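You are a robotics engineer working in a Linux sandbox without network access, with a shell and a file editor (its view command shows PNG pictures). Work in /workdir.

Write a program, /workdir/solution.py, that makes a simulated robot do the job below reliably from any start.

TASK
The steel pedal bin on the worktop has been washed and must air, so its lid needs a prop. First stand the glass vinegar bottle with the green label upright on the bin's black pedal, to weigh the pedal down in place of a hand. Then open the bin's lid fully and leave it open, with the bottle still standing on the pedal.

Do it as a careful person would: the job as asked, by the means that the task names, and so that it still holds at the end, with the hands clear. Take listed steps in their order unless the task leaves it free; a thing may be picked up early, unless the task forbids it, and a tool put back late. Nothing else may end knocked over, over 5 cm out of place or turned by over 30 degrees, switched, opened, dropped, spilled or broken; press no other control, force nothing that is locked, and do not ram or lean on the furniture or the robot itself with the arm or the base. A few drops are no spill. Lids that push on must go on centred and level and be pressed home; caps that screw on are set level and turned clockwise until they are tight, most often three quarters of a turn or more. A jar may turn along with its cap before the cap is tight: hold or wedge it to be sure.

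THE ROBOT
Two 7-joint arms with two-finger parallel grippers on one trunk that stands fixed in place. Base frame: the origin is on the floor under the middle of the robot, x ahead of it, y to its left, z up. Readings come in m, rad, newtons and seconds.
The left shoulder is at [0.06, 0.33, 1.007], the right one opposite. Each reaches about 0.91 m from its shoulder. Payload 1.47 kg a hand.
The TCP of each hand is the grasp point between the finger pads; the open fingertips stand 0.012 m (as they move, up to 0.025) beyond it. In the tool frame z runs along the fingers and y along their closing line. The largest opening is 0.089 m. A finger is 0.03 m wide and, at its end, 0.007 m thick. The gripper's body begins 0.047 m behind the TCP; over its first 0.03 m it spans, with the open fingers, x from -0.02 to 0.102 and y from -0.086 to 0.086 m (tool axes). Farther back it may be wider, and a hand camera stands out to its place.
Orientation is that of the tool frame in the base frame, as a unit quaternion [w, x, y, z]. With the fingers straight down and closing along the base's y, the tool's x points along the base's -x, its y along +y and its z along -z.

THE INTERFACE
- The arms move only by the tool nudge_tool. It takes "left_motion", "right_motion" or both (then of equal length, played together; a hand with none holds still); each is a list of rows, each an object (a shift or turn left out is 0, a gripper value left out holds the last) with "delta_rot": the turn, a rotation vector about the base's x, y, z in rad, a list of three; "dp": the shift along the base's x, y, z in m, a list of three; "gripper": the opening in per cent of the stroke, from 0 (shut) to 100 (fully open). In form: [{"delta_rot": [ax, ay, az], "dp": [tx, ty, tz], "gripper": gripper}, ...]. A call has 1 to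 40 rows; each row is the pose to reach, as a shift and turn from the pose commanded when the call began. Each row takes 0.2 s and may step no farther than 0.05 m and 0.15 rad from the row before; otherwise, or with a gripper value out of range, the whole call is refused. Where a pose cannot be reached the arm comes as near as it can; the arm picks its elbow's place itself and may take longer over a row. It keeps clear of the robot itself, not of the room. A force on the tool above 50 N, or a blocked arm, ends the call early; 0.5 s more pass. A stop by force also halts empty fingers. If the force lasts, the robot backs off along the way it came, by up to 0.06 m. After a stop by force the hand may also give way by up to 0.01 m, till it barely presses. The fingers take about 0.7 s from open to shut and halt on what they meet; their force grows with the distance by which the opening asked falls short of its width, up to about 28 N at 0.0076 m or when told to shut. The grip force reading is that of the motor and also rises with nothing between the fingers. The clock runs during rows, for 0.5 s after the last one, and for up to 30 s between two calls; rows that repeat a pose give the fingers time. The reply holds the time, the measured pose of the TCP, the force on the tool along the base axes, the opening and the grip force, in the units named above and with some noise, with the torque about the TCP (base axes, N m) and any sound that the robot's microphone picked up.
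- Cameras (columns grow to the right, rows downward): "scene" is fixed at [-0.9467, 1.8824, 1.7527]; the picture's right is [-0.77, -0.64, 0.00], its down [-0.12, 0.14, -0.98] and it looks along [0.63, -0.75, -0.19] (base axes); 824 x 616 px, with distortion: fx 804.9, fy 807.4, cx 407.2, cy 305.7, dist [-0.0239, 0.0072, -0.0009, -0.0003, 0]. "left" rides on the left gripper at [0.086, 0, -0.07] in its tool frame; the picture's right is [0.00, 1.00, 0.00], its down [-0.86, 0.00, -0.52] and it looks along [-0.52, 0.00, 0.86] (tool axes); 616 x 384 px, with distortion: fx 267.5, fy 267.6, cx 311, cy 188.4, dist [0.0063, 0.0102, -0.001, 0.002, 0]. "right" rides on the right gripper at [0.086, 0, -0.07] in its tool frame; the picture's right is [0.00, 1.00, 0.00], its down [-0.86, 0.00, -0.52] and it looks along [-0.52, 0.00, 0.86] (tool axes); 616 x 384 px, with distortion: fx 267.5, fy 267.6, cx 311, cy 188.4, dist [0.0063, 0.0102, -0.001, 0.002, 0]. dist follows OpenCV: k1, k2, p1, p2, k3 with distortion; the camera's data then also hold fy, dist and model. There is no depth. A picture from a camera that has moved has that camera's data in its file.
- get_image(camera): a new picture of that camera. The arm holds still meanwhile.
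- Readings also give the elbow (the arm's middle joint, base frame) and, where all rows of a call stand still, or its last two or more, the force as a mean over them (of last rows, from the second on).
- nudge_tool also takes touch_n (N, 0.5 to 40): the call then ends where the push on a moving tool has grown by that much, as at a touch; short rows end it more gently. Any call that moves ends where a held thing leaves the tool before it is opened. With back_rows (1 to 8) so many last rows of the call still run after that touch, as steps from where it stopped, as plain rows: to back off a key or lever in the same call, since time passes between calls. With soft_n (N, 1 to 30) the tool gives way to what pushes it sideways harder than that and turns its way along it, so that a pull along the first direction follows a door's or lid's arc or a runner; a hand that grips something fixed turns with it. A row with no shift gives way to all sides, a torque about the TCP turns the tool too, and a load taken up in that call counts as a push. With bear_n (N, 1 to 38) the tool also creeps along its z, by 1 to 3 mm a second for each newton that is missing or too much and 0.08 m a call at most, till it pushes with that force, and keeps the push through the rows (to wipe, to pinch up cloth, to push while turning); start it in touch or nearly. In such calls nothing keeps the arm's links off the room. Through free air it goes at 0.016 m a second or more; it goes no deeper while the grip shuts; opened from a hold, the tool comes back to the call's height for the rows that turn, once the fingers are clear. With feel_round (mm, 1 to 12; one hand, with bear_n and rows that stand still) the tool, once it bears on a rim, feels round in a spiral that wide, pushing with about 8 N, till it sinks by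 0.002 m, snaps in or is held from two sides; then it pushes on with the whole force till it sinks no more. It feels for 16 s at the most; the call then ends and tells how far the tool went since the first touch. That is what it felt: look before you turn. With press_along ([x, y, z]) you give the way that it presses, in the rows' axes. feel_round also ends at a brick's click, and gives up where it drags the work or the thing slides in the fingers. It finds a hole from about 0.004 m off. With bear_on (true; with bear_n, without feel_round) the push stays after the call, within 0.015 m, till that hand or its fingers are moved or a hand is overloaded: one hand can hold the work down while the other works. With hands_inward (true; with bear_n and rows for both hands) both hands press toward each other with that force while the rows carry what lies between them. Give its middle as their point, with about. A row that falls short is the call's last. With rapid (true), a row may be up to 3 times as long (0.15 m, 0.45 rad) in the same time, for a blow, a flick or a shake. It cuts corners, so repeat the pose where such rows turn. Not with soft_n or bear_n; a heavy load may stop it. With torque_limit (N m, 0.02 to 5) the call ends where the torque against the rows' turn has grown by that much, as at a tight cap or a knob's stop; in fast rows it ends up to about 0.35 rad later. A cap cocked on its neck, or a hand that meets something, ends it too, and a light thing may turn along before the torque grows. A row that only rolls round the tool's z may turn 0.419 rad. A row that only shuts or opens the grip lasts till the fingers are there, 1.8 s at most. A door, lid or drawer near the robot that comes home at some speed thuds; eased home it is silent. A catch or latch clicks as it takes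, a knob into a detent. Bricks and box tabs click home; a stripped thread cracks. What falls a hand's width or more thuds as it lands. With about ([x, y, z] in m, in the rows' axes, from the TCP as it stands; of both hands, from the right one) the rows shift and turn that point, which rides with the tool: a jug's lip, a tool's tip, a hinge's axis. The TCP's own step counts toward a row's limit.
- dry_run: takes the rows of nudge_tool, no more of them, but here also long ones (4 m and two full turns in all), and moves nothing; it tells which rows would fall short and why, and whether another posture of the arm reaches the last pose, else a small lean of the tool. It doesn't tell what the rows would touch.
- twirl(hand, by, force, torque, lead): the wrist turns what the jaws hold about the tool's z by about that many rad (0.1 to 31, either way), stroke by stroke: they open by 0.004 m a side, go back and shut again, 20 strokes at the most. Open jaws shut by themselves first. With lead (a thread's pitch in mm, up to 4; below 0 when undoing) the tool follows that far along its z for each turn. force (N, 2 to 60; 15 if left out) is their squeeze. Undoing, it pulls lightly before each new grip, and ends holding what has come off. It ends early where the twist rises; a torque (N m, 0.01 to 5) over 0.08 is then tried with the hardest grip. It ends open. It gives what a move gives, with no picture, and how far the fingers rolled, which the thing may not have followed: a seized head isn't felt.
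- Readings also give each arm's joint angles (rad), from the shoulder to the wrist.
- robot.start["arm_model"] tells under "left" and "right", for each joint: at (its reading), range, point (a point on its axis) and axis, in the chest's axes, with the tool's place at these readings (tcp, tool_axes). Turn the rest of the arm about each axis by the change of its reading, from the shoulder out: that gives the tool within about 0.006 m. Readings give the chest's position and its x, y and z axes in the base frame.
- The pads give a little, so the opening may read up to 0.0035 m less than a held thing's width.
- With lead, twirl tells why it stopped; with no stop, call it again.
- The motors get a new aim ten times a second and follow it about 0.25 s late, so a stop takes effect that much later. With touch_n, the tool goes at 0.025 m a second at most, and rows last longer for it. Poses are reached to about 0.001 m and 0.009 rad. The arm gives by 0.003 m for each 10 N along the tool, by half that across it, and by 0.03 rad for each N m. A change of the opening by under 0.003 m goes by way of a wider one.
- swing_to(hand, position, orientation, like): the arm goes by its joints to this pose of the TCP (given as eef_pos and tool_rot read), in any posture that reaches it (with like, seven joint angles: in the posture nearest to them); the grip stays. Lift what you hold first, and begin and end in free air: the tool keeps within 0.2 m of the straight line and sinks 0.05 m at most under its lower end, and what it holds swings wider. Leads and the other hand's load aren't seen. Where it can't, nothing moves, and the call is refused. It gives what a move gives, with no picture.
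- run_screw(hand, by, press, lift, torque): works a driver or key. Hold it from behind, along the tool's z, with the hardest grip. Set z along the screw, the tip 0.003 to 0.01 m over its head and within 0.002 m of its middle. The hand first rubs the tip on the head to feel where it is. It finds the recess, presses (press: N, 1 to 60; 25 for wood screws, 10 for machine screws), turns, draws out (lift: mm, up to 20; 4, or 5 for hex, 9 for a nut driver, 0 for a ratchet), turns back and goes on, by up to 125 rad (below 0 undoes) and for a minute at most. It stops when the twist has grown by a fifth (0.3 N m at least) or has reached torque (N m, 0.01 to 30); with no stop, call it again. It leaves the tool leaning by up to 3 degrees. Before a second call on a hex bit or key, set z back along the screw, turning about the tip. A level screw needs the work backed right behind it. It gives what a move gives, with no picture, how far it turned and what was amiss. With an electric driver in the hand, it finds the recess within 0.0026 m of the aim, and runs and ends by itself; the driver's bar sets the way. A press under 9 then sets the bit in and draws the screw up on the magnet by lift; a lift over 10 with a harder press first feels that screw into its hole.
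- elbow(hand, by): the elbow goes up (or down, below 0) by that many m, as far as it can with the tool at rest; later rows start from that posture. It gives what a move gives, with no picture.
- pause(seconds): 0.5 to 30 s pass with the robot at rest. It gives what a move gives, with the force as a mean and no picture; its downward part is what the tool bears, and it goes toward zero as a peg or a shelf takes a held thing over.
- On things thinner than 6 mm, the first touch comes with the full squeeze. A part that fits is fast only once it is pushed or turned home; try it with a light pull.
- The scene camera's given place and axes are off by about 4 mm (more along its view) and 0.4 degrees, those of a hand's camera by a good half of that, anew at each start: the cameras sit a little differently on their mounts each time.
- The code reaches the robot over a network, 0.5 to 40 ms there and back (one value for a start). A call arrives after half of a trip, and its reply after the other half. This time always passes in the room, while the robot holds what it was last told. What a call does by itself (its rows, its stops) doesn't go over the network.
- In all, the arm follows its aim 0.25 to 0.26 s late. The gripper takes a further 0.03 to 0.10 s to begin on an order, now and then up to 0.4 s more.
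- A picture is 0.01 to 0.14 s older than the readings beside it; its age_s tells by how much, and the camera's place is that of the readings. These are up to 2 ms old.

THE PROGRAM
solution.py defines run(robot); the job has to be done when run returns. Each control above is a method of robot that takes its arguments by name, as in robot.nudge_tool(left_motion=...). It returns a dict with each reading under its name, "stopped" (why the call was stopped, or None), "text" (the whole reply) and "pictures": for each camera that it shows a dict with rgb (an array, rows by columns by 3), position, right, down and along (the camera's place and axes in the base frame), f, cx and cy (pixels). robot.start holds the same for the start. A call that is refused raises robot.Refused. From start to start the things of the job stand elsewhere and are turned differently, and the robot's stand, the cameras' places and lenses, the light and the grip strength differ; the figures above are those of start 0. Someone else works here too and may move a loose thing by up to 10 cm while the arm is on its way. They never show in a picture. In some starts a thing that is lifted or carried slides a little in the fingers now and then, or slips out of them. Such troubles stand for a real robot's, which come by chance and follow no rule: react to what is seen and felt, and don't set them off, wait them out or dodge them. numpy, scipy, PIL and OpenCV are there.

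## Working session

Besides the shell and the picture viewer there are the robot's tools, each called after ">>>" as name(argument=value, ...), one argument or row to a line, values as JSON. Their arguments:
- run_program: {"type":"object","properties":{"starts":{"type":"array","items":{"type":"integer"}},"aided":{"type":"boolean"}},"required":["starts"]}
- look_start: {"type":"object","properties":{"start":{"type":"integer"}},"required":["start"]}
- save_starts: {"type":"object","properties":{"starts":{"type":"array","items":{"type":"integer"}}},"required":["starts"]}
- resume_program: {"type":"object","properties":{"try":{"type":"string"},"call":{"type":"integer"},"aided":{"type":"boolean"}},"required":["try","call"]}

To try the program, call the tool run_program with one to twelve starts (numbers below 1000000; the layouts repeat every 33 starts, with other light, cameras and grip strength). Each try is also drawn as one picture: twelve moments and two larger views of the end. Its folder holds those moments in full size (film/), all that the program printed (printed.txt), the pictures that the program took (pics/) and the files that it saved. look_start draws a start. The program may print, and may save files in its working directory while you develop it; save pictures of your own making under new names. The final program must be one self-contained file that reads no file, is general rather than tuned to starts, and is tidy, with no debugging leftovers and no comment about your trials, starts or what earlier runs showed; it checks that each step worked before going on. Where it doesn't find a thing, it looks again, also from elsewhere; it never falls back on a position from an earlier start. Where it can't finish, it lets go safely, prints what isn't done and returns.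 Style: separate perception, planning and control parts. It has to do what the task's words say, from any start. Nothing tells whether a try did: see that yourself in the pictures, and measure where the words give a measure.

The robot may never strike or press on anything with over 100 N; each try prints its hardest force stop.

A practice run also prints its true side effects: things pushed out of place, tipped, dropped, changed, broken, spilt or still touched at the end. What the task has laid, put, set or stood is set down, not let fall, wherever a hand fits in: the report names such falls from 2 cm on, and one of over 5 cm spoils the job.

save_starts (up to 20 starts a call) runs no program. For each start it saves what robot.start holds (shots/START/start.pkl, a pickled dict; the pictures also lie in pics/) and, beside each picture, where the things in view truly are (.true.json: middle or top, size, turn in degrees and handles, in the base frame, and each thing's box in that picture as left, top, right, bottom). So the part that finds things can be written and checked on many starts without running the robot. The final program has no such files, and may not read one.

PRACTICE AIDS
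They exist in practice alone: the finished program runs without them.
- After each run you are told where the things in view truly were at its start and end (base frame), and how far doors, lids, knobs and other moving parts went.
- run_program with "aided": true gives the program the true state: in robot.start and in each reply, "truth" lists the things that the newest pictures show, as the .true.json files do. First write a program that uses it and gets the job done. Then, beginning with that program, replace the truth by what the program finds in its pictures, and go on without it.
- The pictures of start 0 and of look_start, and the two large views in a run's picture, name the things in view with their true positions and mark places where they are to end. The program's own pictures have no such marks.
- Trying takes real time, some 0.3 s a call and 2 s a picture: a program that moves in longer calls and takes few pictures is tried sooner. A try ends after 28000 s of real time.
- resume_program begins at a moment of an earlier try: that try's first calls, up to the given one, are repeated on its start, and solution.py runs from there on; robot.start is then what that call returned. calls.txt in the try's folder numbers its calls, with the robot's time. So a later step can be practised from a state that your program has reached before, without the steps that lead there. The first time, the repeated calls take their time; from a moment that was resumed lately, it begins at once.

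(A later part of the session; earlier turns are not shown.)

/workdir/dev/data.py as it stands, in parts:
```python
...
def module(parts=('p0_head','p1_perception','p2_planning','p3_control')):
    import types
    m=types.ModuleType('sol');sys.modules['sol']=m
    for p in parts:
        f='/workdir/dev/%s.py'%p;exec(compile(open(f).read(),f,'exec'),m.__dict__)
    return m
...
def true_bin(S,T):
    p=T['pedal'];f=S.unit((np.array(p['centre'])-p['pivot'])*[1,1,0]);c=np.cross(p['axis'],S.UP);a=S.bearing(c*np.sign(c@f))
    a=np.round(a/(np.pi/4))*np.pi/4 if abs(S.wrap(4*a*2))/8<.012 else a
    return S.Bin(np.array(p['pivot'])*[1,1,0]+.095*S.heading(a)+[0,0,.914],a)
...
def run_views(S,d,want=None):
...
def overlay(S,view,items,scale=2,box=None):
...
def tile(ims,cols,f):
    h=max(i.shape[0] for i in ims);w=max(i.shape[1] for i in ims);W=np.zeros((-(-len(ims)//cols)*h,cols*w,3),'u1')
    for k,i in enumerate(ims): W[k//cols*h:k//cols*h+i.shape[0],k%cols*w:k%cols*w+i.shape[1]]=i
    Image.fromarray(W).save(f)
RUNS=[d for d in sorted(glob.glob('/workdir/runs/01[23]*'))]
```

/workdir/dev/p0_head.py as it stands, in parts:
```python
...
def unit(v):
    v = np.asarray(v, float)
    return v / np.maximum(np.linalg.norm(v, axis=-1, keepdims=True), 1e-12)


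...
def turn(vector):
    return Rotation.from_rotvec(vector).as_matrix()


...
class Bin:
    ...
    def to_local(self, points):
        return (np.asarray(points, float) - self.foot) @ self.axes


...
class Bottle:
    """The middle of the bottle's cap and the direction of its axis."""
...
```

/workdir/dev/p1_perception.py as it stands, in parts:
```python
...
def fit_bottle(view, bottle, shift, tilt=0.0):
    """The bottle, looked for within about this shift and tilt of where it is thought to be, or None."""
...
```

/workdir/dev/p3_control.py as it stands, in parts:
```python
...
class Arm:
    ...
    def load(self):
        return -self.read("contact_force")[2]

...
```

View /workdir/pics/z.png

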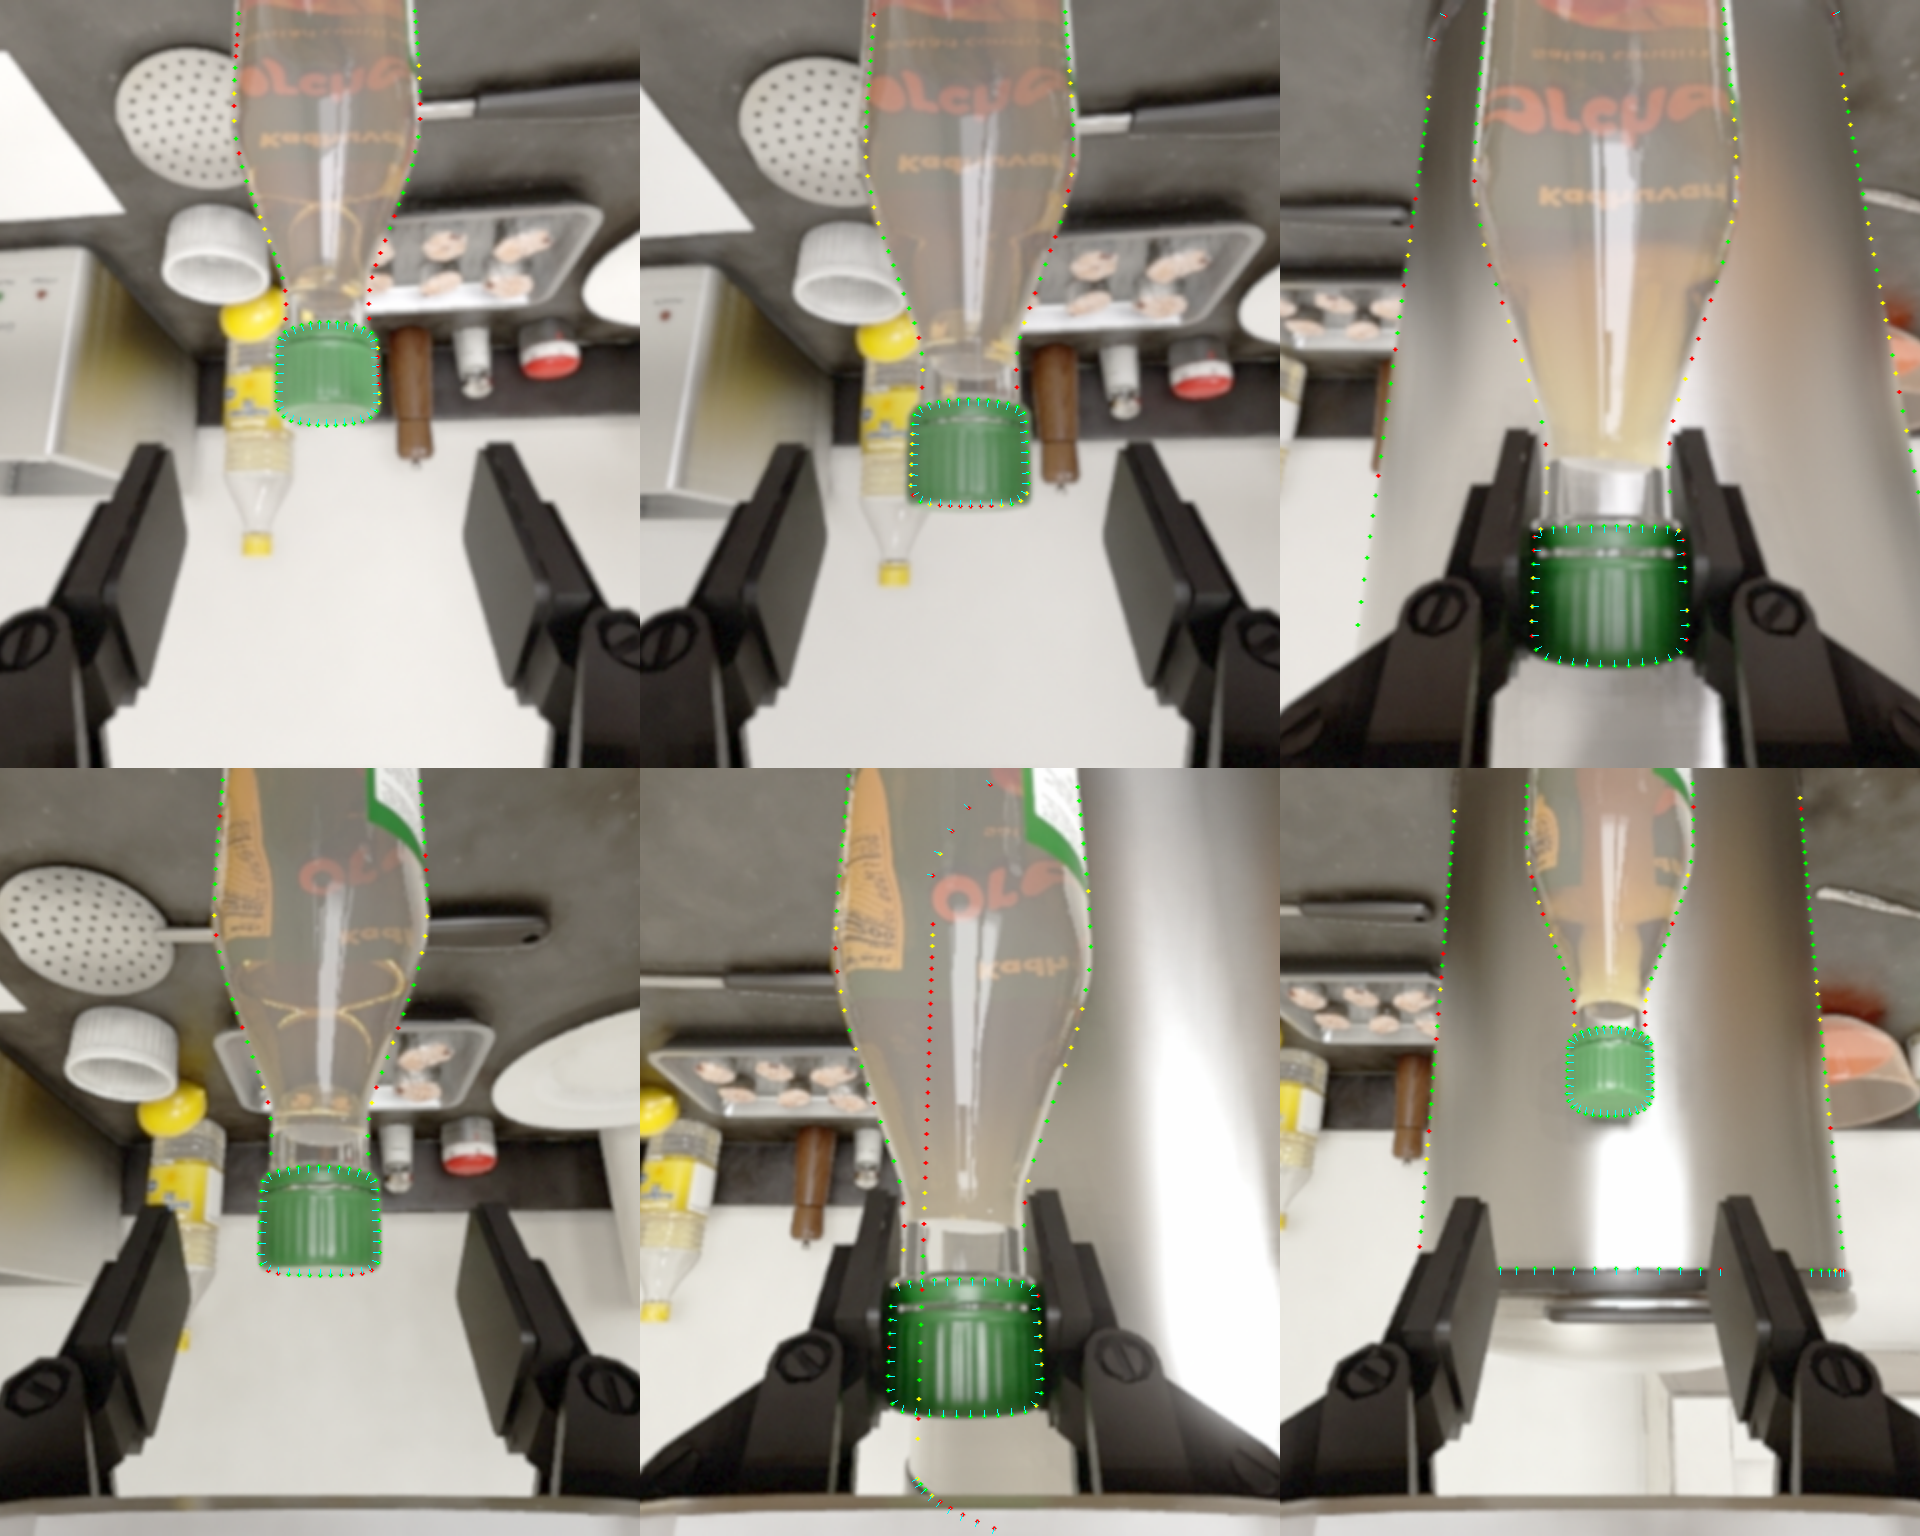

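```bash
cd /workdir; python3 - <<'E'
import sys;sys.path.insert(0,'dev')
from data import *
S=module();ims=[];S.NOTE=print
for d,ks in (('013_start18',(9,13)),('013_start7',(1,6)),('012_start11',(1,)),('013_start14',(6,))):
    b,f,V=run_views(S,'runs/'+d,lambda s,k:k in ks and s!='first')
    for v in V:
        w=v['view'];K=v['known'];c=np.array(K['condiment bottle']['centre']);cap=np.array(K.get('lid',{'centre':c+[0,0,.1]})['centre']);ax=S.unit(cap-c) if K['condiment bottle']['tilt'] else S.UP;B=true_bin(S,K)
        X=S.Bottle(c+.109*ax,ax);X=S.fit_bottle(w,X,.005,.05*(v['k']>4)) or X;print(B.to_local(c+.109*ax))
        im=overlay(S,w,[(S.bottle_edges,X.cap,S.turn(np.cross(S.UP,X.axis))),(S.whole_bin_edges if v['k']<2 else S.body_edges,B.foot,B.axes)],2)
        ims.append(im[::1,300:940] if v['k']>1 else S.cv2.resize(im,None,fx=.52,fy=.52))
tile(ims,3,'pics/z.png')
E
```

```text
fb 8/39 24/32
[0.15955844 0.01697056 0.284     ]
fb 37/40 62/80
[0.17774392 0.01555635 0.24027758]
fb 12/18 51/68
[0.13198128 0.40517219 0.225     ]
fb 15/31 21/49
[0.13268838 0.40449067 0.24199115]
fb 34/40 52/80
[0.029 0.209 0.225]
fb 11/32 30/44
[0.11430361 0.45537677 0.242     ]
```

View /workdir/pics/z.png

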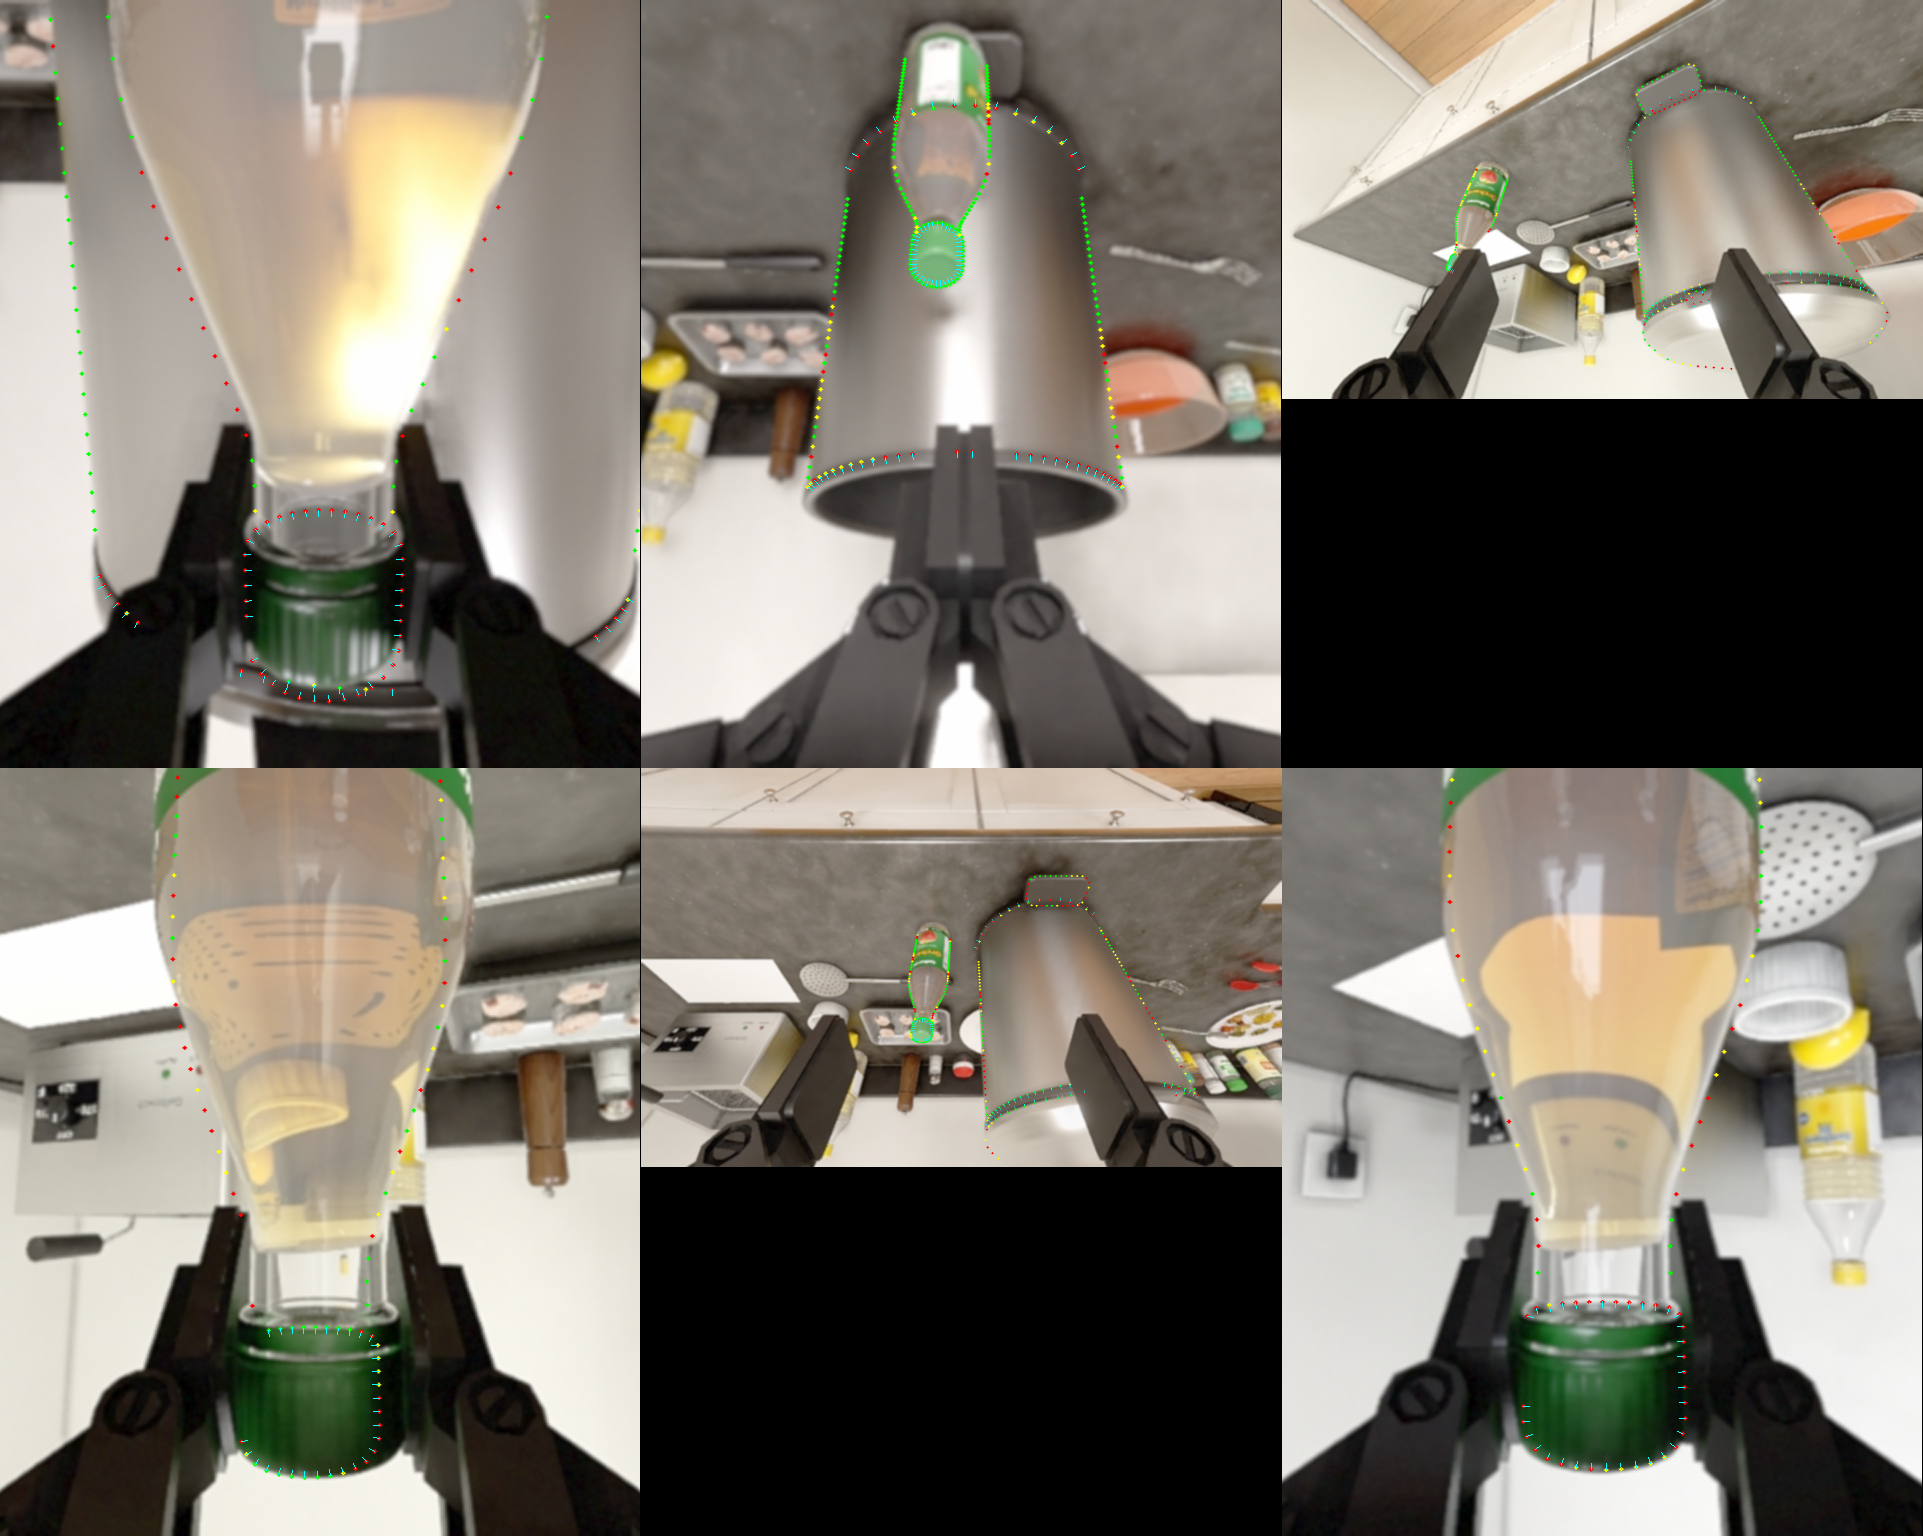

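```bash
cd /workdir; python3 - <<'E'
import sys;sys.path.insert(0,'dev')
from data import *
np.set_printoptions(precision=1,suppress=True,linewidth=250,sign=' ')
S=module();E=[]
for d in RUNS:
    out=[]
    for v in json.load(open(d+'/views.json')):
        if 'bring' not in v['step']: continue
        r=v['reading'];s=v['camera'];K=v['known'];B=true_bin(S,K)
        F=np.array(r[s+'_contact_force']);T=np.array(r[s+'_wrist_torque']);off=np.cross(S.UP,T)/8.4*-1
        off=np.cross([0,0,-8.4],T)/8.4**2
        tr=np.array(K['condiment bottle']['centre'])-r[s+'_eef_pos']
        e=(off-tr)@B.axes*1000;E.append(e[:2]);out+=[e[:2],round(F[2],1)]
    print(d[-7:],*out)
print(np.mean(E,0),np.std(E,0))
E
```

```text
_start1
start10 [-0.6  1.1] -8.3 [ 0.3  1.8] -8.8 [-1.2  2. ] -8.4 [-6.1 -1.7] -7.9
start11 [ 2.8 -1.1] -7.9 [-4.4  2.8] -8.1 [ 1.1  2.9] -8.7 [-0.7  0.6] -8.0
start12 [ 0.4  1.6] -8.7 [ 0.6 -0.3] -8.3 [-3.6 -3.3] -9.5 [-1.1 -3.7] -9.0
_start2 [ 0.6 -4.8] -8.9 [-0.8  3.1] -8.5 [ 1.7  3.9] -7.6 [-0.3 -1.5] -8.9
_start3 [-1.  -2.1] -8.5 [ 0.4  2. ] -8.3 [-0.1  0.6] -8.3 [-2.4  1.5] -8.8
_start4 [ 1.4 -1.3] -8.3 [ 0.1  0.8] -9.7 [ 0.2  3.2] -7.6 [-2.6 -7.9] -7.6
_start5 [-2.   2.2] -7.9 [-2.1  0.8] -8.2 [-0.7  0.3] -8.2 [-2.8  2. ] -8.3
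_start6
_start7
_start8 [ 3.2 -0.6] -8.6 [-3.9 -1.4] -7.8 [ 0.7  1. ] -9.2 [ 0.6 -2.2] -8.4
_start9 [-1.   2.5] -8.9 [ 0.4 -0.1] -8.0 [-2.4 -0.3] -8.8 [-2.6  1.1] -8.5
_start1 [-4.4  3.6] -7.6 [ 2.1 -1.2] -8.3 [ 5.  -0.2] -8.0 [-0.6 -3.2] -8.2
start10 [ 0.6  0.4] -8.2 [ 5.2 -3.1] -7.6 [-1.1 -3.1] -8.1 [-2.   4.6] -8.6
start13 [ 2.3  2.7] -8.6 [ 0.6  0.1] -9.0 [ 0.2 -0.1] -9.3 [ 0.   0.6] -9.2
start14 [-6.7  2.5] -9.2 [ 4.1  2.7] -8.2 [-0.6  5.4] -7.8 [-1.6 -1.1] -8.3
start15 [-1.3 -1.7] -8.5 [-0.7  0.7] -8.8 [ 1.3 -0. ] -7.9 [ 3.2 -0.8] -8.8
start16 [ 1.   4.4] -9.2 [ 1.1 -1.9] -7.6 [-3.4 -1.6] -7.3 [-1.6  2. ] -8.4
start17 [-1.3  5.4] -8.5 [ 2.9  2.2] -7.7 [-1.1 -0.9] -7.1 [-0.5  0.1] -8.2
start18 [-1.   0.6] -9.2 [-0.8 -3.6] -8.0 [ 0.4 -2.1] -9.4 [-2.2 -2.7] -8.4
_start6 [ 0.9  1.5] -8.6 [-0.6 -0.5] -9.2 [ 0.2  6.4] -8.4 [-2.1  2.2] -7.9
_start7 [-4.5  1.3] -7.3 [-5.7  0.3] -8.1 [ 2.7  1.7] -8.1 [ 0.6  1.4] -7.9
[-0.5  0.4] [ 2.3  2.5]
```

```bash
cd /workdir/dev; wc -l p*.py; cat build.sh; cat p0_head.py
```

```text
  111 p0_head.py
  412 p1_perception.py
   18 p1_truth.py
  456 p2_planning.py
  423 p3_control.py
   53 p9_log.py
   53 plantest.py
 1526 total
#!/bin/bash
cd /workdir
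case $1 in
 truth) cat dev/p0_head.py dev/p1_truth.py dev/p2_planning.py dev/p3_control.py dev/p9_log.py > solution.py;;
 log) cat dev/p0_head.py dev/p1_perception.py dev/p2_planning.py dev/p3_control.py dev/p9_log.py > solution.py;;
 final) cat dev/p0_head.py dev/p1_perception.py dev/p2_planning.py dev/p3_control.py > solution.py;;
esac
python3 -c "import ast;ast.parse(open('solution.py').read())"
"""Stand the vinegar bottle on the pedal of the pedal bin, then open the bin's lid fully.

The pedal is hardly deeper than half the bottle and tilts outward as the lid rises, so the
bottle is carried by its cap and set down with its foot against the bin's wall, found by feel.
The lid is then raised by its tab with the shut fingers and eased on to its stop.

Parts: shared geometry, perception (pictures to poses), planning (poses to clear arm
motions) and control (motions, checks and recovery).
"""
from dataclasses import dataclass, field, replace
from functools import cached_property
from itertools import product

import cv2
import numpy as np
from scipy.spatial.transform import Rotation

# ======================================================================================
# Shared geometry (m, rad). Places on the bin are given as (out, side, up): out from its
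# axis toward the pedal, to the right as seen from the front, and up from the worktop.
# ======================================================================================

SIDES = ("left", "right")
UP = np.array([0.0, 0.0, 1.0])

WORKTOP_HEIGHT = 0.914  # standard height; the fit of the bin refines it
BIN_RADIUS = 0.1218
BIN_HEIGHT = 0.345
LID_RADIUS = 0.125
LID_TOP = 0.385
HINGE = np.array([-0.125, 0.0, 0.349])
LID_OPEN = np.radians(94)
TAB_EDGE = 0.143
PEDAL_TOP = 0.044
PEDAL_EDGE = 0.175
PEDAL_HALF_WIDTH = 0.0475

BOTTLE_RADIUS = 0.033
BOTTLE_HEIGHT = 0.236
CAP_RADIUS = 0.0157
CAP_HEIGHT = 0.022
CAP_MIDDLE = BOTTLE_HEIGHT - CAP_HEIGHT / 2

STROKE = 0.089
FINGERTIP = np.array([[x, y, 0.0245] for x in (-0.014, 0.014) for y in (-0.006, 0.006)])


class Failure(Exception):
    """A step that could not be done."""


def unit(v):
    v = np.asarray(v, float)
    return v / np.maximum(np.linalg.norm(v, axis=-1, keepdims=True), 1e-12)


def heading(angle):
    angle = np.asarray(angle, float)
    return np.stack([np.cos(angle), np.sin(angle), np.zeros_like(angle)], -1)


def bearing(v):
    return float(np.arctan2(v[1], v[0]))


def wrap(angle):
    return (angle + np.pi) % (2 * np.pi) - np.pi


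def turn(vector):
    return Rotation.from_rotvec(vector).as_matrix()


def turn_vector(matrix):
    return Rotation.from_matrix(matrix).as_rotvec()


@dataclass(frozen=True)
class Bin:
    """The bin's foot centre and the bearing of its pedal."""
    foot: np.ndarray
    front: float

    @property
    def axes(self):
        out = heading(self.front)
        return np.column_stack([out, np.cross(UP, out), UP])

    def to_base(self, local):
        return self.foot + np.asarray(local, float) @ self.axes.T

    def to_local(self, points):
        return (np.asarray(points, float) - self.foot) @ self.axes


@dataclass(frozen=True)
class Bottle:
    """The middle of the bottle's cap and the direction of its axis."""
    cap: np.ndarray
    axis: np.ndarray = field(default_factory=UP.copy)

    @property
    def foot(self):
        return self.cap - CAP_MIDDLE * self.axis


def on_lid(local, angle):
    """Where points given on the shut lid are when it stands open by this angle."""
    return HINGE + (np.asarray(local, float) - HINGE) @ turn([0, -angle, 0]).T
```

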